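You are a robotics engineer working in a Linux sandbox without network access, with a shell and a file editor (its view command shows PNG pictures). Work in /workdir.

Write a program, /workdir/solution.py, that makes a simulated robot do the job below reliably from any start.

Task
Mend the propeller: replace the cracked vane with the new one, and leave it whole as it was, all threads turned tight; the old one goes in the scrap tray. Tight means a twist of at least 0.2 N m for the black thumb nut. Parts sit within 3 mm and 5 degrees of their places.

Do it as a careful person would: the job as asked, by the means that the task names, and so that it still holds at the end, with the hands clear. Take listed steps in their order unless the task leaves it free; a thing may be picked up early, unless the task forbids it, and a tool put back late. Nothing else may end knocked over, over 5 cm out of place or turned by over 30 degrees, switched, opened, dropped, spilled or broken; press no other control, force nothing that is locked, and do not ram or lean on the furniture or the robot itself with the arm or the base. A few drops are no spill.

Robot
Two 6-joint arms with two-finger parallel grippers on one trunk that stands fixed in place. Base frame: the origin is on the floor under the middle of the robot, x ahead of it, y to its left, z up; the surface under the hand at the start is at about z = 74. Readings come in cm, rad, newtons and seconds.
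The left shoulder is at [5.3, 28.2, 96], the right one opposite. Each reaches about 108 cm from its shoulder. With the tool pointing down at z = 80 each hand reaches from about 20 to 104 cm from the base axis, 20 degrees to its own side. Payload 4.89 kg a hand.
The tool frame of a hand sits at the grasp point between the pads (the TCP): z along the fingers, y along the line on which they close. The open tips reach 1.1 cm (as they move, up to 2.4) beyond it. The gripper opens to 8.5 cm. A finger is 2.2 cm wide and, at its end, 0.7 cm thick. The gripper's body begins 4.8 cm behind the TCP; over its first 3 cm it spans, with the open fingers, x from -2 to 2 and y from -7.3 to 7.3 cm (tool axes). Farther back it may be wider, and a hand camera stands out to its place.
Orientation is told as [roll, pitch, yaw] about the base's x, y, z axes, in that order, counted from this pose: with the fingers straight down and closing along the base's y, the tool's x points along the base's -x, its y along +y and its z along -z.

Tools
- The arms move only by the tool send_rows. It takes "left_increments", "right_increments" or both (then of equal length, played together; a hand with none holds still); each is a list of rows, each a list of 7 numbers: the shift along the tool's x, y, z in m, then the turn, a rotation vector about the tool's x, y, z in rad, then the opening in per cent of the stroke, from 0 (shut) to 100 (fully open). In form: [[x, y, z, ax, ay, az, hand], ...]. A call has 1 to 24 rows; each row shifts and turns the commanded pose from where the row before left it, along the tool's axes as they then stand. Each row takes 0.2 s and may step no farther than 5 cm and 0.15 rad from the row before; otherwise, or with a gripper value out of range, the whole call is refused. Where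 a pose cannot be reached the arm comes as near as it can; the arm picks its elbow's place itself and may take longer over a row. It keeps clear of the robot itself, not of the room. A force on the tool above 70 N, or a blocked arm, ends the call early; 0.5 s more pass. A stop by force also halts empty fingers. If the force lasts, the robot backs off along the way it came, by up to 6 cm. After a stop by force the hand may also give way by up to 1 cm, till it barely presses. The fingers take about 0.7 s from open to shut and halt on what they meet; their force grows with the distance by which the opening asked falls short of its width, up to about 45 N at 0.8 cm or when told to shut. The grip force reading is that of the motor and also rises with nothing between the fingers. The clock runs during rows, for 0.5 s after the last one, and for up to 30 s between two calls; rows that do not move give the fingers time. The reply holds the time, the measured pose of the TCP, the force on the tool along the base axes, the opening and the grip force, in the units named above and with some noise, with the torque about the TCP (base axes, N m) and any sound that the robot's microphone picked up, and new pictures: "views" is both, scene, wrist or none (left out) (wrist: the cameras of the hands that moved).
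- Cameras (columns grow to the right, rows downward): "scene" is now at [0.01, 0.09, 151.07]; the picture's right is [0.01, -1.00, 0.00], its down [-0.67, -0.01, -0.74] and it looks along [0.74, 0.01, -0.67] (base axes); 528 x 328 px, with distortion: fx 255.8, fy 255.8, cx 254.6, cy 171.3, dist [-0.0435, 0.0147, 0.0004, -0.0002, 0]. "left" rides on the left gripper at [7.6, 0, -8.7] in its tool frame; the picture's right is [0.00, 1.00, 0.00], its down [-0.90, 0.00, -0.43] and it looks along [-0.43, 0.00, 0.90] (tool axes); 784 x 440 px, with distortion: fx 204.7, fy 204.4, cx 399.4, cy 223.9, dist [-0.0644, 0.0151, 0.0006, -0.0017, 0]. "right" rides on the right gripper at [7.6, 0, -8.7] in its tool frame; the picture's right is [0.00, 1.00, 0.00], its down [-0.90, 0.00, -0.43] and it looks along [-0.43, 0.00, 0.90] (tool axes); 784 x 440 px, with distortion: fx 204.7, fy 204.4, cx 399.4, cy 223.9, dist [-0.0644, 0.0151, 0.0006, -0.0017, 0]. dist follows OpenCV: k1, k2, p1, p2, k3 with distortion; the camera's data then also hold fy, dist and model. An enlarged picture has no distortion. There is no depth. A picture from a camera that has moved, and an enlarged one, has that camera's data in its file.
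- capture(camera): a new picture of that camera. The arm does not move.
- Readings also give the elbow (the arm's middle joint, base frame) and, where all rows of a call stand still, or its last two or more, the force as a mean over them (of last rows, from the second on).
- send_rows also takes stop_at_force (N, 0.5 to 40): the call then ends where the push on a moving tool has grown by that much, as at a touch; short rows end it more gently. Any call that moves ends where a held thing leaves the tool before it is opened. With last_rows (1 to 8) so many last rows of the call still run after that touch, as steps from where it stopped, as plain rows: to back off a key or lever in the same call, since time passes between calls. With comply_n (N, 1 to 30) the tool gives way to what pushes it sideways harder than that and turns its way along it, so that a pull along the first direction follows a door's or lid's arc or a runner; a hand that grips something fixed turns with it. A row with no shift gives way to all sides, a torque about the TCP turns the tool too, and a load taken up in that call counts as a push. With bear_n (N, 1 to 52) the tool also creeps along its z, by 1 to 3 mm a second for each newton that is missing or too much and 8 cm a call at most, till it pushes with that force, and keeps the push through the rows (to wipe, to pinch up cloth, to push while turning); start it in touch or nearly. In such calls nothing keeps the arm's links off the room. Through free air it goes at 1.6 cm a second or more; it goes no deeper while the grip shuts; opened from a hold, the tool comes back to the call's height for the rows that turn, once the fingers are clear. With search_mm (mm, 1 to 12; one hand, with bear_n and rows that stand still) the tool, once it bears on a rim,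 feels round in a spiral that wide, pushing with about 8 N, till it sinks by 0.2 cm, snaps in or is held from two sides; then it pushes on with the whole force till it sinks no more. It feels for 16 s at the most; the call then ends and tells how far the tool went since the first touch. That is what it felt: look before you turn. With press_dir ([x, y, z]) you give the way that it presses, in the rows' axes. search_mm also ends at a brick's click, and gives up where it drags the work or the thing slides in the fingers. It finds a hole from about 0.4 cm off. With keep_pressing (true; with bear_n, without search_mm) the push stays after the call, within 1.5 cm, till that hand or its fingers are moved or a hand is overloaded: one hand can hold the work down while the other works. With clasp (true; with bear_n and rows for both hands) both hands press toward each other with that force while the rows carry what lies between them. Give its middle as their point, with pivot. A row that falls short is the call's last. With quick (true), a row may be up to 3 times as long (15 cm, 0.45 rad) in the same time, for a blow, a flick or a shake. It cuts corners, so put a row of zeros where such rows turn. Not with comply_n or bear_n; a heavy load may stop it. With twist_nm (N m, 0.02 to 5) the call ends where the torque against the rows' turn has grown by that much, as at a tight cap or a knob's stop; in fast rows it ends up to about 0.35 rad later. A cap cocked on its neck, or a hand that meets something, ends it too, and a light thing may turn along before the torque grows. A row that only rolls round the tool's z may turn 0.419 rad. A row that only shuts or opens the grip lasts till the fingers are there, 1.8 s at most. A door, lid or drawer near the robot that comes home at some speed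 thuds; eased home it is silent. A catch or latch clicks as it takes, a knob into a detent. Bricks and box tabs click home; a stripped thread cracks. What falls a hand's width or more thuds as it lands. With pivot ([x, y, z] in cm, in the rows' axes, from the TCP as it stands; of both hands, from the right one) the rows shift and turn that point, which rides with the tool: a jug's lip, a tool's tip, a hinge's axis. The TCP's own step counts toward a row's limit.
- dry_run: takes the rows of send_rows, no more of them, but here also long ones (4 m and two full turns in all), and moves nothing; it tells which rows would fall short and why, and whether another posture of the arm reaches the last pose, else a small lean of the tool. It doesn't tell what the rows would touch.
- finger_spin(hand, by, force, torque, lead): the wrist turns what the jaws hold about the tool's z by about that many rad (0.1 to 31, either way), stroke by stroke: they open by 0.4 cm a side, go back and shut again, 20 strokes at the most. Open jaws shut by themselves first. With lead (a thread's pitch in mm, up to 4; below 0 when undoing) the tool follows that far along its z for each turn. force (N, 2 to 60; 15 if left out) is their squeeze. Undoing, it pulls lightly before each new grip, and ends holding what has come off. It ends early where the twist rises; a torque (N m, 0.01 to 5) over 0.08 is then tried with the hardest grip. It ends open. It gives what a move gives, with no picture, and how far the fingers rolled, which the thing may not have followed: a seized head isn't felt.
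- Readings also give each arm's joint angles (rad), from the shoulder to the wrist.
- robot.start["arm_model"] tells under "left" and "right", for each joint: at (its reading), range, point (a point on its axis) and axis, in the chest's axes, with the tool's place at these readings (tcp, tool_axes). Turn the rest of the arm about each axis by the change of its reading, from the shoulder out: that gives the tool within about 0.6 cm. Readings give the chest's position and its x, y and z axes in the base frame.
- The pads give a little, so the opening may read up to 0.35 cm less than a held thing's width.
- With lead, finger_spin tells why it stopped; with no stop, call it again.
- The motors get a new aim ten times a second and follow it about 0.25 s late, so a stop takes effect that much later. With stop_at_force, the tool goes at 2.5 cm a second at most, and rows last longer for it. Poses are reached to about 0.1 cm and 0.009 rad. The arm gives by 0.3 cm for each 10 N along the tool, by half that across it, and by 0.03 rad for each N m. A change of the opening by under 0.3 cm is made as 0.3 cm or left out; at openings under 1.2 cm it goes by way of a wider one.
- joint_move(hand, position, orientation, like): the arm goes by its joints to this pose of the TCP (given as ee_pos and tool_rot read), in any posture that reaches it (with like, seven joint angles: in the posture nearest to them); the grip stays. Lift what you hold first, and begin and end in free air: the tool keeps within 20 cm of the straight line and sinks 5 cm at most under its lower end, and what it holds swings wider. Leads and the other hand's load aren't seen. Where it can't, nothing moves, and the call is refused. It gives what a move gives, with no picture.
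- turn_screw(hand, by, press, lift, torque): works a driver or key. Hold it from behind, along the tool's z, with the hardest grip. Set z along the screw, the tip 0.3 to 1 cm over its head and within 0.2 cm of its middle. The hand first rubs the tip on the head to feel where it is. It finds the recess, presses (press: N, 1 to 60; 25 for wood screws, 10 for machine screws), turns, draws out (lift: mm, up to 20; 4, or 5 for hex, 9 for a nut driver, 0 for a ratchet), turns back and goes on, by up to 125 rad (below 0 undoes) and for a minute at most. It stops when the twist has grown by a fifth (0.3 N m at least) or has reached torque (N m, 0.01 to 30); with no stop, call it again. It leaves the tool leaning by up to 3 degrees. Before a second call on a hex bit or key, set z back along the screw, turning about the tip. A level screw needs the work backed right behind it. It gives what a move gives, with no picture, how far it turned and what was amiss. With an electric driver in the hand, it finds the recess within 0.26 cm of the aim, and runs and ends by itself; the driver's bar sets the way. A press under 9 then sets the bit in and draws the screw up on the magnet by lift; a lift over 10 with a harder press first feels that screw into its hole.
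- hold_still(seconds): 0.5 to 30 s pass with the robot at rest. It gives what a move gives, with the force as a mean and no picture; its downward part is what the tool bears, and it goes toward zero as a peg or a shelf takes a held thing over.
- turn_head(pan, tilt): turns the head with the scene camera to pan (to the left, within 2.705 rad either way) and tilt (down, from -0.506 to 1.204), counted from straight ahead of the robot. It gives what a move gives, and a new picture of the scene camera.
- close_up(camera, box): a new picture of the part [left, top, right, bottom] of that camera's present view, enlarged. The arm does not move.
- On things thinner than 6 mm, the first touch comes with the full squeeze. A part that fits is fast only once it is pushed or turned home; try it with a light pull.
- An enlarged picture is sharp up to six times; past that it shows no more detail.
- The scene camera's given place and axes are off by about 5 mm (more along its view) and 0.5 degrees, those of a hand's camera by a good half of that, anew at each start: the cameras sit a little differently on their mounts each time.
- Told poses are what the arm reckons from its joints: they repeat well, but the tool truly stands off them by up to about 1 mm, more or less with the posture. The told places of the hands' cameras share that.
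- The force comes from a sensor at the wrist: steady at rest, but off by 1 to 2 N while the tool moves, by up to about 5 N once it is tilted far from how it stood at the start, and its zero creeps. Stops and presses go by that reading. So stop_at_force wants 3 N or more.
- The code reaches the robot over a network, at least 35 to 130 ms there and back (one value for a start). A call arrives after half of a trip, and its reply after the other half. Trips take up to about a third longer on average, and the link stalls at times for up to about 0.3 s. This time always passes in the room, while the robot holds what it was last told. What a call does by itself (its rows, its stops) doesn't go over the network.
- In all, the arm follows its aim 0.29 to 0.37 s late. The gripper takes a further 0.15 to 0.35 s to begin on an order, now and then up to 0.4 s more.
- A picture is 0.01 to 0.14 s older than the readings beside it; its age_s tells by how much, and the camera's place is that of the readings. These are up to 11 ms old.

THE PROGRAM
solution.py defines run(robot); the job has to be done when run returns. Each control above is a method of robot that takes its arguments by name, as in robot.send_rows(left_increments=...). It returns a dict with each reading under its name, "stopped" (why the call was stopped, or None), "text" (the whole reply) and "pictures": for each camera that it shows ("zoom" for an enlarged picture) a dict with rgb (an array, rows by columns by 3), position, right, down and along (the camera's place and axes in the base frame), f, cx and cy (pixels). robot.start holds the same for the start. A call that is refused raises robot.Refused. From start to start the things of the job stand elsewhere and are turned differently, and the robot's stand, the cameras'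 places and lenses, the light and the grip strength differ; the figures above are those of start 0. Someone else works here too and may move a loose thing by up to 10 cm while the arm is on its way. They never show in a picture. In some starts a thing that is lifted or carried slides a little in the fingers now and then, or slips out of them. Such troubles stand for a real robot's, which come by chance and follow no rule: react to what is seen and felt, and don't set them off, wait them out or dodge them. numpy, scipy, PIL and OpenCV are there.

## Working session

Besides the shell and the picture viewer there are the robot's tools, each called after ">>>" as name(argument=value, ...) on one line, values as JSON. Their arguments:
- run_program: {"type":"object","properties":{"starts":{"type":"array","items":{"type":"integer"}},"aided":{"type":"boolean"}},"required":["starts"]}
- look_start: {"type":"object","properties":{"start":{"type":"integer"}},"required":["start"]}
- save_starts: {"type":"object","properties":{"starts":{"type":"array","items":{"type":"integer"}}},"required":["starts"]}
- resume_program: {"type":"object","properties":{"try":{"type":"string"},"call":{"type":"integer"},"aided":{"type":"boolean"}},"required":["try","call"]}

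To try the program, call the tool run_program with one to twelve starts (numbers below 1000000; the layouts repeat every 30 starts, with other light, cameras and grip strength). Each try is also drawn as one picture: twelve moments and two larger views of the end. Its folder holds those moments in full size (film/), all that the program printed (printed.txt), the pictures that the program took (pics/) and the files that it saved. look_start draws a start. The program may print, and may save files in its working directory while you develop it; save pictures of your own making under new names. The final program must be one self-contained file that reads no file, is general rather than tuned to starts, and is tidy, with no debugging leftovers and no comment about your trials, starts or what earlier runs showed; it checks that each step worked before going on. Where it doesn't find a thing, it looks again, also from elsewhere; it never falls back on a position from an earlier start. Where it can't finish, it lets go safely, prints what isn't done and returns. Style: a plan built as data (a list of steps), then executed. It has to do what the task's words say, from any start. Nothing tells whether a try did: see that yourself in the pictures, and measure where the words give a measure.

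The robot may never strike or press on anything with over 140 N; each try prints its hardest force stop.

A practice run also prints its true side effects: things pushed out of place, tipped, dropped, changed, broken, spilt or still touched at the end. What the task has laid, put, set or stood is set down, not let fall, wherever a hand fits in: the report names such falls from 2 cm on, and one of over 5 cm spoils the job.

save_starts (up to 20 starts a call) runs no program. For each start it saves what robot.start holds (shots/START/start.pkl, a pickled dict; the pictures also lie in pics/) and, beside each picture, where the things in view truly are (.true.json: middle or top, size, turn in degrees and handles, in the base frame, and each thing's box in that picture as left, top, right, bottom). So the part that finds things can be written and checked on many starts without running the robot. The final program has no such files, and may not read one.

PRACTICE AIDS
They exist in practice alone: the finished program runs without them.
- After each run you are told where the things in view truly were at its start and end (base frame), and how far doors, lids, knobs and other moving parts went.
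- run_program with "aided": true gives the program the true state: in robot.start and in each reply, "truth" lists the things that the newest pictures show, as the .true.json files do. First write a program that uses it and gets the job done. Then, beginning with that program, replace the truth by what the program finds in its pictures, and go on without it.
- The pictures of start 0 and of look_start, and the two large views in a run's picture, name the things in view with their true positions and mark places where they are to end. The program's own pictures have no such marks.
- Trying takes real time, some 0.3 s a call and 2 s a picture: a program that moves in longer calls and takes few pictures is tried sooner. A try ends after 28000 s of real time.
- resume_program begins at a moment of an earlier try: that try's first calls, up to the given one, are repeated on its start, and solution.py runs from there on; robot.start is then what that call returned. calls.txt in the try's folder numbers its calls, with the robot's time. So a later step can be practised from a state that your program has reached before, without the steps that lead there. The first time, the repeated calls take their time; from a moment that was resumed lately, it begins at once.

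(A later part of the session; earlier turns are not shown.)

```bash
cd /workdir && ls && wc -l src/*.py && cat mk.sh && cat src/a_base.py src/b_vision.py
```

```text
dev
main.py
mk.sh
pics
runs
shots
solution.py
src
src_v1
src_v2
src_v3
start0
   268 src/a_base.py
   338 src/b_vision.py
   284 src/c_arm.py
   315 src/d_things.py
  1028 src/e_job.py
  2233 total
#!/bin/bash
cd /workdir; cat src/a_base.py src/b_vision.py src/c_arm.py src/d_things.py src/e_job.py > main.py
if [ "$1" = final ]; then cp main.py solution.py; else cat main.py dev/debug.py "$@" > solution.py; fi
python -c "import ast;ast.parse(open('solution.py').read())"; python -m pyflakes main.py 2>/dev/null
"""Mend the propeller: swap its cracked vane for the new one and screw it together again.

Lengths are in cm and angles in rad.  A pose is a 4 x 4 matrix in the base frame.
"""
import functools
import itertools
import math
from collections import namedtuple

import cv2
import numpy as np
from scipy.ndimage import distance_transform_edt, gaussian_filter1d
from scipy.optimize import least_squares
from scipy.spatial import ConvexHull, Delaunay, QhullError, cKDTree
from scipy.spatial.transform import Rotation

# ------------------------------------------------------------------ dimensions

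BENCH = 74.0
HUB_RADIUS, HUB_TOP = 5.18, 2.2
STUD_CIRCLE, STUD_TOP, STUD_WIDTH = 3.8, 4.6, 0.66
ROOT_CIRCLE, ROOT_FLOOR, ROOT_HEIGHT, NECK_WIDTH = 2.6, 0.7, 1.6, 1.0
PROPELLER_RADIUS = 15.2
PLATE_SEAT, PLATE_THICK, BOSS_TOP, BOSS_WIDTH = 2.3, 0.55, 1.86, 2.98
NUT_SEAT, NUT_HEIGHT, NUT_WIDTH, NUT_FOOT = 2.89, 2.24, 2.44, 1.62
THREAD_PITCH, THREAD_LENGTH = 0.1, 0.63
TRAY_LENGTH, TRAY_WIDTH, TRAY_RIM, TRAY_FLOOR = 19.0, 13.0, 3.5, 0.4
FULL_GAP = 8.53
LEAN_LIMITS, SIDE_LIMIT = (-0.55, 0.87), 0.6
SIXTH = math.pi / 3
UP = np.array([0.0, 0.0, 1.0])


class Trouble(Exception):
    """A step could not be done."""


class Lost(Trouble):
    """The held thing has left the fingers, or was never caught."""


# -------------------------------------------------------------------- geometry

def turned(vector):
    return Rotation.from_rotvec(vector).as_matrix()


def pose(x=0.0, y=0.0, z=0.0, yaw=0.0, pitch=0.0, roll=0.0):
    result = np.eye(4)
    result[:3, :3] = Rotation.from_euler("xyz", [roll, pitch, yaw]).as_matrix()
    result[:3, 3] = x, y, z
    return result


def twist(six):
    """The pose made of a shift and a rotation vector."""
    result = np.eye(4)
    result[:3, :3] = turned(six[3:])
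    result[:3, 3] = six[:3]
    return result


def untwist(frame):
    return np.r_[frame[:3, 3], Rotation.from_matrix(frame[:3, :3]).as_rotvec()]


def inverse(frame):
    return np.linalg.inv(frame)


def apply(frame, points):
    return np.asarray(points, float) @ frame[:3, :3].T + frame[:3, 3]


def place(frame):
    return frame[:3, 3].copy()


def heading(frame):
    return math.atan2(frame[1, 0], frame[0, 0])


def tilt(frame):
    return math.acos(np.clip(frame[2, 2], -1, 1))


def raised(frame, height):
    return pose(z=height) @ frame


def at_height(frame, z):
    return raised(frame, z - frame[2, 3])


def wrap(angle):
    return (angle + math.pi) % (2 * math.pi) - math.pi


def bearing(start, end):
    return math.atan2(end[1] - start[1], end[0] - start[0])


def apart(a, b):
    """Distance in the plan view."""
    return math.hypot(a[0] - b[0], a[1] - b[1])


FINGERS_DOWN = np.diag([-1.0, 1.0, -1.0, 1.0])


def tool(point, yaw, lean=0.0):
    """A tool pose.  The camera lies behind the fingers as seen along yaw; lean tips the wrist forward."""
    return pose(*point, yaw=yaw, pitch=lean) @ FINGERS_DOWN


def tool_yaw(frame):
    return math.atan2(-frame[0, 1], frame[1, 1])


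def levelled(held):
    """The tool's attitude that brings a held thing as near to upright as a hand may lean over the bench."""
    up = (FINGERS_DOWN @ held)[:3, 2]
    lean = np.clip(math.atan2(-up[0], up[2]), *LEAN_LIMITS)
    side = np.clip(math.asin(np.clip(up[1], -1, 1)), -SIDE_LIMIT, SIDE_LIMIT)
    return pose(roll=side) @ pose(pitch=lean) @ FINGERS_DOWN


def finger_length(gap):
    return float(np.interp(gap, [0, 1.2, 2.4, 4, 7, FULL_GAP], [2.44, 2.48, 2.44, 2.28, 1.63, 1.16]))


# ---------------------------------------------------------------------- shapes

# A part is a convex body.  Its ink names the picture channel in which its outline shows;
# it is hidden by the parts of its own layer and above.
Part = namedtuple("Part", "points ink layer")


def ring(radius, z, count=40):
    angles = np.linspace(0, 2 * math.pi, count, endpoint=False)
    return np.c_[radius * np.cos(angles), radius * np.sin(angles), np.full(count, z)]


def box(xs, ys, zs):
    return np.array([[x, y, z] for x in xs for y in ys for z in zs], float)


def grown(points, margin):
    outward = points - points.mean(0)
    return points + margin * outward / np.linalg.norm(outward, axis=1, keepdims=True)


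def cylinder(radius, bottom, top):
    return np.r_[ring(radius, bottom), ring(radius, top)]


def surface(bodies, spacing):
    """Points spread over the faces of convex bodies."""
    points = []
    for body in bodies:
        for a, b, c in body[ConvexHull(body, qhull_options="QJ").simplices]:
            count = math.ceil(1.5 * max(map(np.linalg.norm, (b - a, c - a, c - b))) / spacing)
            i, j = np.triu_indices(count + 1)
            points.append(a + np.outer(i / count, b - a) + np.outer(1 - j / count, c - a))
    points = np.concatenate(points)
    return points[np.unique(np.round(points / spacing), axis=0, return_index=True)[1]]


def half_spaces(body):
    return np.unique(ConvexHull(body, qhull_options="QJ").equations.round(3), axis=0)


def outside(points, faces):
    """About how far the points lie outside a convex body, given as half spaces; negative inside it."""
    return (points @ faces[:, :3].T + faces[:, 3]).max(-1)


def buried(points, solids):
    """Whether much of a body, given as points along the last axis but one, would lie inside the solids."""
    core = 0.6 * points + 0.4 * points.mean(-2, keepdims=True)
    return np.any([outside(core, faces) < 0 for faces in solids], 0).mean(-1) > 0.2


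def moved(parts, frame):
    return [part._replace(points=apply(frame, part.points)) for part in parts]


def blade_point(along, across):
    """A point of the blade's upper face; along runs from 0 to 1 and across from -1 to 1."""
    u = 3.82 + along * (8.0 + 0.65 * (1 - across ** 2))
    return [u, across * (1.8 + 1.09 * along), 0.9 + 0.05 * along + 1.07 * across]


def vane_parts(sunk=0.0):
    """The origin is under the back of the root and x runs to the tip; sunk is the root's hidden depth."""
    top, half = ROOT_HEIGHT, NECK_WIDTH / 2
    root = [[u, side * width, z] for u, width in ((0, 1.0), (2.0, half)) for side in (-1, 1) for z in (sunk, top)]
    face = np.array([blade_point(a, b) for a in (0, 1) for b in np.linspace(-1, 1, 7)])
    return [Part(np.array(root), "yellow", 2),
            Part(box((1.8, 2.9), (-half, half), (sunk, top)), "yellow", 2),
            Part(box((2.8, 4.14), (-half, half), (0, top)), "yellow", 2),
            Part(np.r_[face, face - 0.18 * UP], "blade", 1)]


def plate_parts(holes):
    """The origin is under the middle and x runs to the first hole."""
    parts = [Part(ring(HUB_RADIUS, PLATE_THICK - 0.1), "grey", 3),
             Part(cylinder(1.5, PLATE_THICK, BOSS_TOP), None, 4),
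             Part(ring(0.695, BOSS_TOP), "black", 5)]
    if holes:
        parts += [Part(apply(stud_pose(k), ring(0.345, PLATE_THICK, 16)), "hole", 4) for k in range(3)]
    return parts


def nut_parts():
    head = np.r_[ring(1.23, 1.33), ring(1.23, NUT_HEIGHT - 0.07), ring(1.16, NUT_HEIGHT)]
    return [Part(head, "black", 6), Part(cylinder(NUT_FOOT / 2, 0, 1.4), "black", 6),
            Part(ring(0.33, NUT_HEIGHT, 16), "bore", 7)]


def tray_parts():
    return [Part(box((-0.5, 0.5), (-0.5, 0.5), (0, 1)) * [TRAY_LENGTH, TRAY_WIDTH, TRAY_RIM], "red", 0)]


SAGGING = pose(x=2.4, z=0.78) @ pose(pitch=0.058, roll=-0.055) @ pose(x=-2.4, z=-0.75)
LYING = pose(z=0.6, pitch=0.105, roll=-0.37)
PINCH_LEAN = 0.4


def pinch(vane, above=0.0):
    """The tool pose that takes a vane by the top of its neck, the camera straight over the root."""
    return vane @ tool([3.35, 0, 1.0 + above], 0, PINCH_LEAN) @ pose(x=1.1, z=-2.47)


def slot_pose(k, loose=False):
    """Where vane k sits in the hub, whose x runs along the vane that is to be changed; a loose vane sags."""
    return pose(yaw=k * SIXTH) @ pose(x=ROOT_CIRCLE, z=ROOT_FLOOR) @ (SAGGING if loose else np.eye(4))


def stud_pose(k, z=0.0):
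    return pose(yaw=2 * k * SIXTH) @ pose(x=STUD_CIRCLE, z=z)


def hand_bodies(gap):
    """Convex bodies that cover a gripper, in its tool frame."""
    tip, half = finger_length(gap), gap / 2
    bodies = [box((-2.3, 2.3), (-4.2, 4.2), (-7.5, -4.9))]
    for side in (-1, 1):
        inner = side * (half - 0.04)
        bodies += [box((-1.14, 1.14), (inner, side * (half + 0.8)), (tip + 0.04, tip - 4)),
                   box((-0.9, 0.9), (inner, side * (half + 1.4)), (tip - 0.6, tip - 5)),
                   np.r_[box((-2, 2), (inner, side * (half + 3.0)), (tip - 3.9,)),
                         box((-2, 2), (side * 0.5, side * 7.6), (-6.5,))]]
    return bodies


@functools.lru_cache
def hand_solids(gap):
    return [(body, half_spaces(body)) for body in hand_bodies(gap)]


def clearance(frame, gap, obstacles):
    """The least room between a gripper at this pose and the bench or the obstacles' points."""
    local = apply(inverse(frame), obstacles[np.linalg.norm(obstacles - place(frame), axis=1) < 11])
    room = 1.0
    for body, faces in hand_solids(gap):
        room = min(room, outside(local, faces).min(initial=1.0), apply(frame, body)[:, 2].min() - BENCH)
    return room


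# ---------------------------------------------------------------------- vision

class View:
    """A picture, its camera, and the bodies that stand in its way."""

    def __init__(self, picture, correction=None, screens=()):
        self.rgb = picture["rgb"].astype(np.float32)
        self.told = np.eye(4)
        self.told[:3] = np.column_stack([picture[key] for key in ("right", "down", "along", "position")])
        self.camera = self.told if correction is None else self.told @ correction
        self.reaches = (1.2, 0.7, 0.4) if correction is None else (0.8, 0.4, 0.2, 0.12)
        self.focal = np.array([picture["f"], picture.get("fy", picture["f"])])
        self.centre = np.array([picture["cx"], picture["cy"]])
        self.distortion = picture.get("dist")
        self.clear = np.ones(self.rgb.shape[:2], np.uint8)
        self.inks = {}
        self.screen(screens)

    def screen(self, bodies):
        """Leave out the parts of the picture that these convex bodies cover."""
        for body in bodies:
            if apply(inverse(self.camera), body)[:, 2].min() > 1:
                fill(self.clear, self.project(body), 0)

    def project(self, points, camera=None):
        local = apply(inverse(self.camera if camera is None else camera), points)
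        flat = local[..., :2] / np.maximum(local[..., 2:], 0.3)
        if self.distortion is not None:
            k1, k2, p1, p2, k3 = self.distortion
            x, y = np.clip(flat[..., 0], -4, 4), np.clip(flat[..., 1], -4, 4)
            r2 = x * x + y * y
            gain = 1 + r2 * (k1 + r2 * (k2 + r2 * k3))
            flat = np.stack([x * gain + 2 * p1 * x * y + p2 * (r2 + 2 * x * x),
                             y * gain + 2 * p2 * x * y + p1 * (r2 + 2 * y * y)], -1)
        return self.centre + self.focal * flat

    def scale(self, points):
        """Pixels per cm at these points."""
        return self.focal[0] / np.maximum(apply(inverse(self.camera), points)[..., 2], 0.3)

    def sharpness(self, points):
        """A measure of how well the picture shows these points; 0 where it does not."""
        pixels = self.project(np.atleast_2d(points))
        clear = self.sample(self.clear.astype(np.float32), pixels.reshape(-1, *pixels.shape[-2:])) > 0.99
        slant = 1 + np.sum(((pixels - self.centre) / self.focal) ** 2, -1)
        return np.squeeze(clear * self.scale(points) / slant)

    def ink(self, name):
        """A channel that is about 1 higher inside a part of that ink than outside it."""
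        if name not in self.inks:
            red, green, blue = cv2.split(self.rgb)
            if name in ("yellow", "blade"):
                channel = (red - blue) / 130
            elif name == "grey":
                channel = np.log(red + 25) * 1.3
            elif name == "bore":
                channel = -np.log(red + green + blue + 25) * 1.5
            elif name == "red":
                channel = np.log((red + 10) / (green + 10)) * 0.6
            elif name == "black":
                most, least = self.rgb.max(2) + 12, self.rgb.min(2) + 12
                channel = 1.5 * least / most - 0.9 * np.log(most)
            else:
                channel = -np.log(red + green + blue + 45)
            self.inks[name] = channel
        return self.inks[name]

    def sample(self, image, pixels):
        pixels = np.clip(pixels, -1e4, 1e4).astype(np.float32)
        return cv2.remap(image, pixels[..., 0], pixels[..., 1], cv2.INTER_LINEAR)


def fill(image, pixels, value):
    hull = cv2.convexHull(np.round(np.clip(pixels, -8000, 8000) * 8).astype(np.int32))
    cv2.fillConvexPoly(image, hull, value, shift=3)


def closed(mask, size):
    """The mask with its gaps of less than size cells filled."""
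    padded = np.pad(mask.astype(np.uint8), size)
    return cv2.morphologyEx(padded, cv2.MORPH_CLOSE, np.ones((size, size), np.uint8))[size:-size, size:-size] > 0


def colours(rgb):
    red, green, blue = np.moveaxis(rgb + 8.0, -1, 0)
    warm, cool = np.log(red / green), np.log(blue / green)
    glare = (green > 215) & (warm > 0) & (cool < -0.12)
    bench = (warm < -0.2) & (cool < -0.04)
    dark, neutral = 72, -0.2
    if bench.any():
        dark, neutral = 1.2 * np.percentile(green[bench], 75), 0.55 * np.median(warm[bench])
    return {"green": bench,
            "green or blue": warm < -0.2,
            "yellow": (warm > -0.05) & (warm < 0.6) & (cool < -0.5) & (red > 60) | glare,
            "red": (warm > 0.7) & (red > 45),
            "grey": (abs(warm) < 0.2) & (abs(cool) < 0.35) & (green > 55),
            "black": (warm > neutral) & (warm < 0.45) & (cool > -0.45) & (np.maximum(red, blue) < dark)}


class Plan:
    """Pictures laid onto a level plane: a map of colours, with rows along x and columns along y."""

    def __init__(self, views, centre, half, z, scale):
        self.scale, self.z = scale, z
        half = np.broadcast_to(half, 2)
        self.corner = np.array(centre[:2]) - half
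        rows, columns = np.indices((2 * half * scale).astype(int) + 1)
        self.points = np.dstack([self.corner[0] + rows / scale, self.corner[1] + columns / scale,
                                 np.full(rows.shape, z)])
        self.seen = np.zeros(rows.shape, bool)
        rgb = np.zeros(rows.shape + (3,), np.float32)
        sharpest = np.zeros(rows.shape)
        for view in views:
            pixels, sharpness = view.project(self.points), view.sharpness(self.points)
            better = sharpness > sharpest
            blur = max(0.5, 0.4 * float(view.scale([*centre[:2], z])) / scale)
            rgb[better] = view.sample(cv2.GaussianBlur(view.rgb, (0, 0), min(blur, 6)), pixels)[better]
            sharpest[better] = sharpness[better]
            self.seen |= better
        self.rgb = rgb
        self.colour = {name: mask & self.seen for name, mask in colours(rgb).items()}

    def hide(self, mask):
        self.seen &= ~mask
        self.colour = {name: found & self.seen for name, found in self.colour.items()}

    def match(self, patches, yaws, allowed, ground, fringe):
        """The best (score, pose) for patches [(points, colour)] with the ground's colour beyond their fringe."""
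        size = int((max(np.hypot(*points[:, :2].T).max() for points, _ in patches) + fringe + 2) * self.scale)
        best = (-1.0, None)

        def count(mask, canvas):
            return cv2.filter2D(mask.astype(np.float32), -1, canvas.astype(np.float32),
                                borderType=cv2.BORDER_CONSTANT)

        for yaw in yaws:
            stencil = {}
            for points, colour in patches:
                canvas = stencil.setdefault(colour, np.zeros((2 * size + 1,) * 2, np.uint8))
                fill(canvas, size + apply(pose(yaw=yaw), points)[:, 1::-1] * self.scale, 1)
            body = np.max(list(stencil.values()), 0)
            distance = cv2.distanceTransform(1 - body, cv2.DIST_L2, 5) / self.scale
            border = (distance > fringe) & (distance < fringe + 1.4)
            inside = sum(count(self.colour[name], canvas) for name, canvas in stencil.items())
            inside /= count(self.seen, body) + 0.2 * body.sum()
            around = count(self.colour[ground], border) / (count(self.seen, border) + 0.2 * border.sum())
            score = cv2.GaussianBlur(1.44 * inside * around, (0, 0), 0.1 + 0.6 * fringe * self.scale)
            score[~allowed] = -1
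            cell = np.unravel_index(score.argmax(), score.shape)
            if score[cell] > best[0]:
                best = (float(score[cell]), pose(*self.points[cell][:2], BENCH, yaw))
        return best

    def at(self, layer, points):
        """The values of one of the map's layers at these points; those of its border beyond it."""
        cells = np.round((points[..., :2] - self.corner) * self.scale).clip(0, np.array(layer.shape) - 1).astype(int)
        return layer[cells[..., 0], cells[..., 1]]

    def distance(self, point):
        return np.hypot(self.points[..., 0] - point[0], self.points[..., 1] - point[1])

    def within(self, point, distance):
        return self.distance(point) <= distance

    def depth(self, mask):
        """How far each place lies inside the mask."""
        return distance_transform_edt(np.pad(mask, 1))[1:-1, 1:-1] / self.scale


def outline(view, parts, frame):
    """Visible outline points of the parts: (ink, points in the parts' frame, outward normals in the picture)."""
    shapes = [view.project(apply(frame, part.points)) for part in parts]
    height, width = view.clear.shape
    polygons = [cv2.convexHull(shape.astype(np.float32), returnPoints=False)[:, 0] for shape in shapes]
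    for index, part in enumerate(parts):
        if part.ink is None:
            continue
        first, second = polygons[index], np.roll(polygons[index], -1)
        sides = shapes[index][second] - shapes[index][first]
        lengths = np.linalg.norm(sides, axis=1) + 1e-9
        run = np.r_[0, np.cumsum(lengths)]
        scale = float(view.scale(apply(frame, part.points.mean(0))))
        stations = np.linspace(0, run[-1], int(np.clip(run[-1] / max(3, 0.15 * scale), 12, 70)), endpoint=False)
        stations += 0.5 * stations[1]
        side = np.searchsorted(run, stations) - 1
        share = ((stations - run[side]) / lengths[side])[:, None]
        points = part.points[first[side]] * (1 - share) + part.points[second[side]] * share
        pixels = view.project(apply(frame, points))
        normals = (sides / lengths[:, None])[side] @ [[0, -1], [1, 0]]
        normals *= np.sign(np.sum(normals * (pixels - shapes[index].mean(0)), 1))[:, None]
        mask = view.clear.copy()
        for other, shape in zip(parts, shapes):
            if other is not part and (other.layer >= part.layer or {other.ink, part.ink} == {"yellow", "blade"}):
                fill(mask, shape, 0)
        keep = np.all((pixels > 4) & (pixels < [width - 5, height - 5]), 1)
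        for step in (1.5, 1.5 + 0.12 * scale):
            keep &= view.sample(mask, (pixels + step * normals)[None])[0] > 0
        if keep.any():
            yield part.ink, points[keep], normals[keep]


def find_edges(view, ink, pixels, normals, reach):
    """How far along its normal each outline point's edge lies, in pixels; NaN where none shows."""
    steps = np.linspace(-1, 1, 41)
    reach = np.maximum(reach, 3.0)
    line = pixels[:, None] + (reach[:, None] * steps * 1.25)[..., None] * normals[:, None]
    across = (normals @ [[0, 1], [-1, 0]])[:, None]
    profile = np.mean([view.sample(view.ink(ink), line + k * across) for k in (-1.5, 0, 1.5)], 0)
    spacing = float(np.median(reach)) * 1.25 / 20
    width = max(1.0, 1.1 / spacing)
    drop = -gaussian_filter1d(profile, width, axis=1, order=1, mode="nearest") * width * 2.5
    peak = np.clip((drop * (1 - 0.6 * steps ** 2)).argmax(1), 1, 39)
    rows = np.arange(len(peak))
    before, here, after = drop[rows, peak - 1], drop[rows, peak], drop[rows, peak + 1]
    fraction = np.clip(0.5 * (after - before) / np.maximum(2 * here - before - after, 1e-6), -1, 1)
    offsets = (peak + fraction - 20) / 20 * reach * 1.25
    return np.where((here > 0.12) & (abs(offsets) < 1.1 * reach), offsets, np.nan)


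Fit = namedtuple("Fit", "pose share count correction")
WEIGHTS = {"blade": 0.25, "black": 1.5, "hole": 1.5, "bore": 1.5}
CAMERA_SPREAD = np.array([0.3, 0.3, 0.4, 0.006, 0.006, 0.006])


def fit(views, parts, start, spread, reaches=(0.5, 0.25, 0.12), calibrate=False):
    """Lay the parts' outline on the edges in the views.

    spread says how far each of the six freedoms may be off start, in the parts' frame (0 holds it).
    share tells how much of the visible outline was found.  calibrate also solves for the camera's mount.
    """
    spread = np.r_[spread, CAMERA_SPREAD if calibrate else np.zeros(6)]
    loose = spread > 0
    values = np.zeros(12)
    mount = inverse(views[0].told) @ views[0].camera

    def misses(free, marks):
        trial = np.zeros(12)
        trial[loose] = free
        frame, correction = start @ twist(trial[:6]), mount @ twist(trial[6:])
        return np.concatenate([np.sum((view.project(apply(frame, points), view.told @ correction) - targets)
                                      * normals, 1) / scale for view, points, normals, targets, scale in marks])

    share = count = 0
    for reach in reaches:
        frame, marks, weights, count = start @ twist(values[:6]), [], [], 0
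        for view in views:
            view.camera = view.told @ mount @ twist(values[6:])
            for ink, points, normals in outline(view, parts, frame):
                pixels, scale = view.project(apply(frame, points)), view.scale(apply(frame, points))
                slack = 0.3 if ink == "blade" else 0
                offsets = find_edges(view, ink, pixels, normals, max(reach, slack) * scale)
                found = ~np.isnan(offsets)
                count += len(found)
                marks.append((view, points[found], normals[found],
                              (pixels + offsets[:, None] * normals)[found], scale[found]))
                weights.append(np.full(found.sum(), WEIGHTS.get(ink, 1.0)))
        if sum(map(len, weights)) < 8:
            return Fit(frame, 0.0, count, mount)
        weights = np.concatenate(weights)
        noise = 0.3 * reach

        def cost(free):
            errors = misses(free, marks) * weights / noise
            softened = np.sign(errors) * np.sqrt(np.log1p(errors ** 2))
            return np.r_[softened, free / spread[loose]]

        values[loose] = least_squares(cost, values[loose], x_scale=spread[loose], max_nfev=20).x
        share = float(np.sum(abs(misses(values[loose], marks)) * np.minimum(weights, 1) < 0.6 * reach)) / count
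    return Fit(start @ twist(values[:6]), share, count, mount @ twist(values[6:]))


def novelty(view, colour, known, bench):
    """A picture that is high where the colour shows though no known body of it stands, and low where it lacks.

    known lists (points of a convex body, colour); bench is the map on which "open" marks where to look.
    """
    areas = {shade: np.zeros_like(view.clear) for shade in ("yellow", "grey", "black", "red", "blue")}
    for points, shade in known:
        if apply(inverse(view.camera), points)[:, 2].min() > 1:
            fill(areas[shade], view.project(grown(points, 0.15)), 1)
    covered, hub = np.any(list(areas.values()), 0), areas["grey"] > 0
    rgb = cv2.GaussianBlur(view.rgb, (0, 0), 1.0)
    shows = colours(rgb)[colour]
    if colour == "black" and hub.any():
        shows &= ~hub | (rgb[..., 1] < 0.6 * np.percentile(rgb[..., 1][hub], 75))
    pixels = np.dstack(np.indices(view.clear.shape)[::-1])
    rays = np.dstack([(pixels - view.centre) / view.focal, np.ones(view.clear.shape)]) @ view.camera[:3, :3].T
    ground = place(view.camera) + rays * (BENCH - view.camera[2, 3]) / np.minimum(rays[..., 2:], -0.01)
    fresh = np.where(areas[colour], 0.0 if colour == "black" else 0.3, bench.at(bench.colour["open"], ground) | covered)
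    value = np.where(shows, fresh, np.where(covered, -0.3, -1.0))
    return (value * view.clear).astype(np.float32)


def guess_poses(views, images, points, near, distance, steepest, solids):
    """Poses outside the solids at which a body's points fall on the high parts of the images: [(score, pose)]."""
    random = np.random.default_rng(0)
    middle, count = points.mean(0), 12000
    size = np.linalg.norm(points - middle, axis=1).max()
    spots = np.c_[near[:2] + random.uniform(-distance, distance, (count, 2)), random.uniform(-1, 3, count)]
    tilts = np.arccos(random.uniform(math.cos(steepest), 1, count))
    yaws = random.uniform(-math.pi, math.pi, (2, count))
    turns = Rotation.from_euler("ZYZ", np.c_[yaws[0], tilts, yaws[1]]).as_matrix()
    for step in np.geomspace(0.4 * math.sqrt(size), 0.05, 12):
        spots[:, 2] = np.clip(spots[:, 2], 0, 3.6)
        offsets = (points - middle) @ turns.transpose(0, 2, 1)
        centres = np.c_[spots[:, :2], BENCH + spots[:, 2] - offsets[..., 2].min(1)]
        blurred = [cv2.GaussianBlur(image, (0, 0), max(0.7, 0.5 * step * float(view.scale(near))))
                   for view, image in zip(views, images)]
        scores = np.mean([view.sample(image, view.project(centres[:, None] + offsets)).mean(1)
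                          for view, image in zip(views, blurred)], 0)
        scores[turns[:, 2, 2] < math.cos(steepest)] = -1
        order = np.argsort(-scores)
        kinds = np.round(np.c_[centres / size, 2.5 * turns[:, :, 2], turns[:, :2, 0]])[order]
        best = order[np.sort(np.unique(kinds, axis=0, return_index=True)[1])[:900]]
        best = best[~buried((centres[best, None] + offsets[best])[:, ::len(points) // 10], solids)]
        rivals = np.tril(np.linalg.norm(centres[best, None] - centres[best], axis=2) < 2.5, -1).sum(1)
        best = best[rivals < 10][:50]
        guesses = [(scores[k], pose(*centres[k]) @ twist(np.r_[0, 0, 0, cv2.Rodrigues(turns[k])[0][:, 0]])
                    @ pose(*-middle)) for k in best]
        parents = np.repeat(best, 60)
        noise = step * random.normal(size=(len(parents), 6)) * (np.arange(len(parents)) % 60 > 0)[:, None]
        noise *= random.uniform(0.2, 1, (len(parents), 1))
        spots, turns = spots[parents] + noise[:, :3], turned(noise[:, 3:] * 1.5 / size) @ turns[parents]
    return guesses


def crack_share(view, vane):
    """How much of the blade is covered by dark lines; None if too little of it is in sight."""
    face = np.array([[blade_point(a, b) for b in np.linspace(-0.8, 0.8, 5)] for a in np.linspace(0.1, 0.92, 5)])
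    pixels = view.project(apply(vane, cv2.resize(face, (90, 150))))
    seen = view.sample(view.clear, pixels) > 0
    if seen.mean() < 0.6:
        return None
    red = cv2.GaussianBlur(view.sample(view.rgb[..., 0], pixels), (0, 0), 0.7)
    around = cv2.morphologyEx(red, cv2.MORPH_CLOSE, np.ones((9, 9), np.uint8))
    return float(np.mean(((red < 0.68 * around) & (around > 60))[seen]))
```

```bash
cd /workdir && cat src/c_arm.py
```

```text
# ------------------------------------------------------------------------ arms

ROW_SHIFT, ROW_TURN, ROW_ROLL, CALL_ROWS = 4.8, 0.145, 0.415, 24
STILL = np.zeros(6)
JOINTS = [0, 1, 3, 4, 5, 6]
ELBOW_BEND = 0.28


class Body:
    """The robot, its newest readings and its two arms."""

    def __init__(self, robot):
        self.robot = robot
        self.readings = dict(robot.start)
        self.left, self.right = Arm(self, "left"), Arm(self, "right")

    def call(self, control, **arguments):
        try:
            reply = getattr(self.robot, control)(**arguments)
        except self.robot.Refused as refusal:
            raise Trouble(f"{control} was refused: {refusal}") from refusal
        self.readings.update(reply)
        return reply

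    def screens(self, cargo=True):
        """The bodies that may stand in a camera's way."""
        arms = (self.left, self.right)
        bodies = [apply(arm.pose, body) for arm in arms for body in hand_bodies(arm.gap)]
        return bodies + [apply(arm.cargo_pose, grown(part.points, 0.25))
                         for arm in arms if cargo and arm.cargo for part in arm.cargo.parts()]

    def other(self, arm):
        return self.left if arm is self.right else self.right


class Arm:
    def __init__(self, body, side):
        self.body, self.side = body, side
        start = body.robot.start
        model = start["arm_model"][side]
        chest = np.eye(4)
        chest[:3] = np.column_stack([*start["chest axes"], start["chest position"]])
        self.rest_angles = np.array(model["at"])[JOINTS]
        self.limits = np.array(model["range"])[JOINTS]
        self.axes = np.array(model["axis"])[JOINTS] @ chest[:3, :3].T
        self.pivots = apply(chest, np.array(model["point"])[JOINTS])
        self.shoulder = self.pivots[0]
        self.rest = self.pose
        self.lens = View(start["pictures"][side])
        self.mount = inverse(self.rest) @ self.lens.told
        self.correction, self.asked_gap = None, FULL_GAP
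        self.cargo = self.held = None       # the thing in the fingers, and its pose in the tool frame

    def reading(self, name):
        return np.array(self.body.readings[f"{self.side}_{name}"], float)

    @property
    def pose(self):
        return pose(*self.reading("ee_pos"), *self.reading("tool_rot")[::-1]) @ FINGERS_DOWN

    @property
    def gap(self):
        return float(self.reading("finger_gap"))

    @property
    def yaw(self):
        return tool_yaw(self.pose)

    def azimuth(self, point):
        """The tool's yaw over this point with the last joint in the middle of its range."""
        sideways = (self.pivots[-1] - self.shoulder) @ self.axes[1]
        return bearing(self.shoulder, point) - math.asin(sideways / max(apart(self.shoulder, point), 20.0))

    def upright(self, point, z, turn=0.0):
        """The fingers-down pose over the point, turned from the middle of the last joint's range."""
        return tool([point[0], point[1], z], self.azimuth(point) + turn)

    # .................................................................... reach

    def forward(self, angles):
        chain, columns = np.eye(4), []
        for axis, pivot, change in zip(self.axes, self.pivots, angles - self.rest_angles):
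            columns.append((chain[:3, :3] @ axis, apply(chain, pivot)))
            joint = np.eye(4)
            joint[:3, :3] = cv2.Rodrigues(axis * change)[0]
            joint[:3, 3] = pivot - joint[:3, :3] @ pivot
            chain = chain @ joint
        tip = chain @ self.rest
        axes, pivots = map(np.array, zip(*columns))
        return tip, np.c_[np.cross(axes, tip[:3, 3] - pivots) / 30, axes].T

    def solve(self, target):
        """Joint angles for the pose in the arm's usual posture, and what is left of the way there."""
        angles = self.rest_angles.copy()
        swing = self.azimuth(place(target)) - self.azimuth(place(self.rest))
        angles[0] += swing * self.axes[0][2]
        angles[5] += wrap(tool_yaw(target) - tool_yaw(self.rest) - swing) * self.axes[5][2]
        for _ in range(40):
            tip, jacobian = self.forward(angles)
            miss = np.r_[(target[:3, 3] - tip[:3, 3]) / 30, cv2.Rodrigues(target[:3, :3] @ tip[:3, :3].T)[0][:, 0]]
            if np.linalg.norm(miss) < 1e-3:
                break
            step = np.linalg.solve(jacobian.T @ jacobian + 1e-3 * np.eye(6), jacobian.T @ miss)
            angles += step * min(1.0, 0.4 / abs(step).max())
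            angles[2] = max(angles[2], 0.1)
        angles[5] = wrap(angles[5])
        return angles, float(np.linalg.norm(miss))

    def stretches_to(self, target):
        angles, miss = self.solve(target)
        return miss < 2e-3 and angles[2] > ELBOW_BEND

    def reaches(self, *targets, spare=0.05):
        """Whether the arm gets to all these poses with room left in every joint."""
        def within_limits(angles):
            return np.all((angles > self.limits[:, 0] + spare) & (angles < self.limits[:, 1] - spare))

        return all(apart(self.shoulder, place(target) - 24 * target[:3, 2]) < 96 and self.stretches_to(target)
                   and within_limits(self.solve(target)[0]) for target in targets)

    def can_pinch(self, vane):
        return self.reaches(pinch(vane), pinch(vane, 4.5), spare=0.07)

    def drawn_in(self, frame):
        """The pose, shifted toward the shoulder as far as it has to be to lie within reach."""
        inward = bearing(place(frame), self.shoulder)
        shifted = (pose(pull * math.cos(inward), pull * math.sin(inward)) @ frame for pull in np.arange(0, 25, 0.5))
        return next(filter(self.stretches_to, shifted), frame)

    # ................................................................... moving

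    def send(self, rows, **options):
        """Play rows of [shift in cm, turn] at the opening last asked; tell why they stopped, if they did."""
        opening = 100 * min(self.asked_gap, FULL_GAP) / FULL_GAP
        rows = [[*map(float, np.array(row[:3]) / 100), *map(float, row[3:]), opening] for row in rows]
        stopped = None
        for first in range(0, len(rows), CALL_ROWS):
            reply = self.body.call("send_rows", **{f"{self.side}_increments": rows[first:first + CALL_ROWS]},
                                   **options)
            stopped = reply["stopped"]
            if stopped:
                break
        if self.cargo:
            if stopped and "left the tool" in stopped:
                self.body.call("hold_still", seconds=1.0)
            if self.gap < 0.6 * self.cargo.width:
                thing, self.cargo = self.cargo, None
                thing.dropped(self.pose @ self.held)
                raise Lost(f"the {thing.name} slipped out of the fingers")
        return stopped

    def leg(self, start, end, step, wrist):
        """Poses along a straight line, turning the way that the last joint allows."""
        first, last = tool_yaw(start), tool_yaw(end)
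        turn = wrap(last - first)
        angles = self.solve(end)[0]
        joint_turn = (angles[0] - wrist[0]) * self.axes[0][2] + (angles[5] - wrist[1]) * self.axes[5][2]
        turn += 2 * math.pi * round((joint_turn - turn) / (2 * math.pi))
        lean = turned(-first * UP) @ start[:3, :3]
        change = Rotation.from_matrix(lean.T @ turned(-last * UP) @ end[:3, :3]).as_rotvec()
        shift, swing = place(end) - place(start), abs(turn) + np.linalg.norm(change)
        count = max(1, math.ceil(max(np.linalg.norm(shift) / step, swing / min(ROW_TURN, 0.2 * step))))
        poses = []
        for share in np.arange(1, count) / count:
            between = pose(*(place(start) + share * shift))
            between[:3, :3] = turned((first + share * turn) * UP) @ lean @ turned(share * change)
            poses.append(self.drawn_in(between) if swing > 0.3 else between)
        return poses + [end], angles[[0, 5]]

    def path(self, targets, step):
        poses, wrist = [self.pose], self.reading("joint angles")[[0, 6]]
        for target in targets:
            leg, wrist = self.leg(poses[-1], target, step, wrist)
            poses += leg
        return poses

    def follow(self, poses, **options):
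        """Go through the poses, the first of which is the present one."""
        rows = []
        for before, after in zip(poses, poses[1:]):
            row = untwist(inverse(before) @ after)
            count = max(1, math.ceil(np.linalg.norm(row[:3]) / ROW_SHIFT))
            rows += [np.r_[row[:3] / count, 0, 0, 0]] * (count - 1) + [np.r_[row[:3] / count, row[3:]]]
        return self.send(rows if options else rows + [STILL], **options)

    def miss(self, target):
        return float(np.linalg.norm(place(target) - place(self.pose)))

    def move(self, *targets, step=4.0, gap=None):
        """Go through free air."""
        if gap is not None:
            self.asked_gap = gap
        self.travel(self.path(targets, step))

    def travel(self, poses):
        stopped = self.follow(poses)
        if stopped and "left the tool" not in stopped:
            raise Trouble(f"the {self.side} arm was {stopped}")
        if 0.4 < self.miss(poses[-1]) < 3.0:
            self.follow(self.path(poses[-1:], 1.0))
        if self.miss(poses[-1]) > 1.0:
            raise Trouble(f"the {self.side} arm did not get to {np.round(place(poses[-1]))}")

    def settle(self, target, within, tries=5):
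        """Close in on the pose, as far as the plan view goes."""
        for _ in range(tries):
            if apart(place(target), place(self.pose)) < within and self.miss(target) < within + 0.12:
                return
            self.follow(self.path([target], 1.0))

    def feel(self, target, force=4.0, step=0.1):
        """Go slowly until something is touched; tell whether it was."""
        return bool(self.follow(self.path([target], step), stop_at_force=force))

    def wiggle_down(self, z):
        """Bear down lightly and sway from side to side until the tool is below z; tell whether it is."""
        for sway in (0.12, 0.22, 0.22, 0.12):
            if self.pose[2, 3] > z:
                steps = np.diff(sway * np.sin(np.linspace(0, 4 * math.pi, 17)))
                self.send([[0, step, 0, 0, 0, 0] for step in steps], bear_n=4, press_dir=(-self.pose[2, :3]).tolist())
        return self.pose[2, 3] <= z

    def lift(self, z, step=1.5):
        if self.pose[2, 3] < z:
            self.move(at_height(self.pose, z), step=step)

    def roll(self, angle, gap, rise=0.0, pace=ROW_ROLL, **options):
        """Set the fingers, then turn the upright tool about itself; positive is clockwise from above."""
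        wait = [] if gap == self.asked_gap else [STILL]
        self.asked_gap = gap
        count = max(1, math.ceil(abs(angle) / pace))
        return self.send(wait + [[0, 0, -rise / count, 0, 0, angle / count]] * count, **options)

    def room_to_roll(self, direction):
        """How far the last joint can still go, clockwise (1) or the other way (-1)."""
        return self.limits[5, 1] - 0.1 + direction * self.axes[5][2] * self.reading("joint angles")[6]

    def open(self, gap):
        self.asked_gap, self.cargo = gap, None
        self.send([STILL] * 2)

    def grip(self, width, slack=0.25):
        self.asked_gap = 0.0
        self.send([STILL] * 2)
        if self.reading("finger_force") < 15 or self.gap > width + slack:
            self.body.call("hold_still", seconds=0.7)
        if abs(self.gap - width) > slack:
            raise Lost(f"the fingers shut to {self.gap:.1f} cm instead of {width:.1f}")

    def take(self, thing):
        """Note that the fingers now hold the thing, which lies where it was last seen."""
        self.cargo, self.held, thing.astray = thing, inverse(self.pose) @ thing.pose, True

    def carrying(self, frame):
        """The tool pose that puts the held thing at this pose."""
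        return frame @ inverse(self.held)

    @property
    def cargo_pose(self):
        return self.pose @ self.held

    def load(self):
        """The downward pull on the tool at rest, N."""
        self.body.call("hold_still", seconds=0.6)
        return -float(self.reading("mean force")[2])

    # .................................................................. looking

    def view(self):
        picture = self.body.call("capture", camera=self.side)["pictures"][self.side]
        return View(picture, self.correction, self.body.screens())

    def look(self, point, radius, at_cargo=False):
        """An enlarged picture of what lies within radius of the point."""
        camera = self.pose @ self.mount
        height, width = self.lens.clear.shape
        depth = max(apply(inverse(camera), point)[2], 1.0)
        half = np.clip(self.lens.focal[0] * radius / depth, height / 12, height / 2) * np.array([width / height, 1])
        middle = np.clip(self.lens.project(point, camera), half, [width, height] - half)
        corners = [int(round(value)) for value in (*(middle - half), *(middle + half))]
        picture = self.body.call("close_up", camera=self.side, box=corners)["pictures"]["zoom"]
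        return View(picture, self.correction, self.body.screens(cargo=not at_cargo))
```

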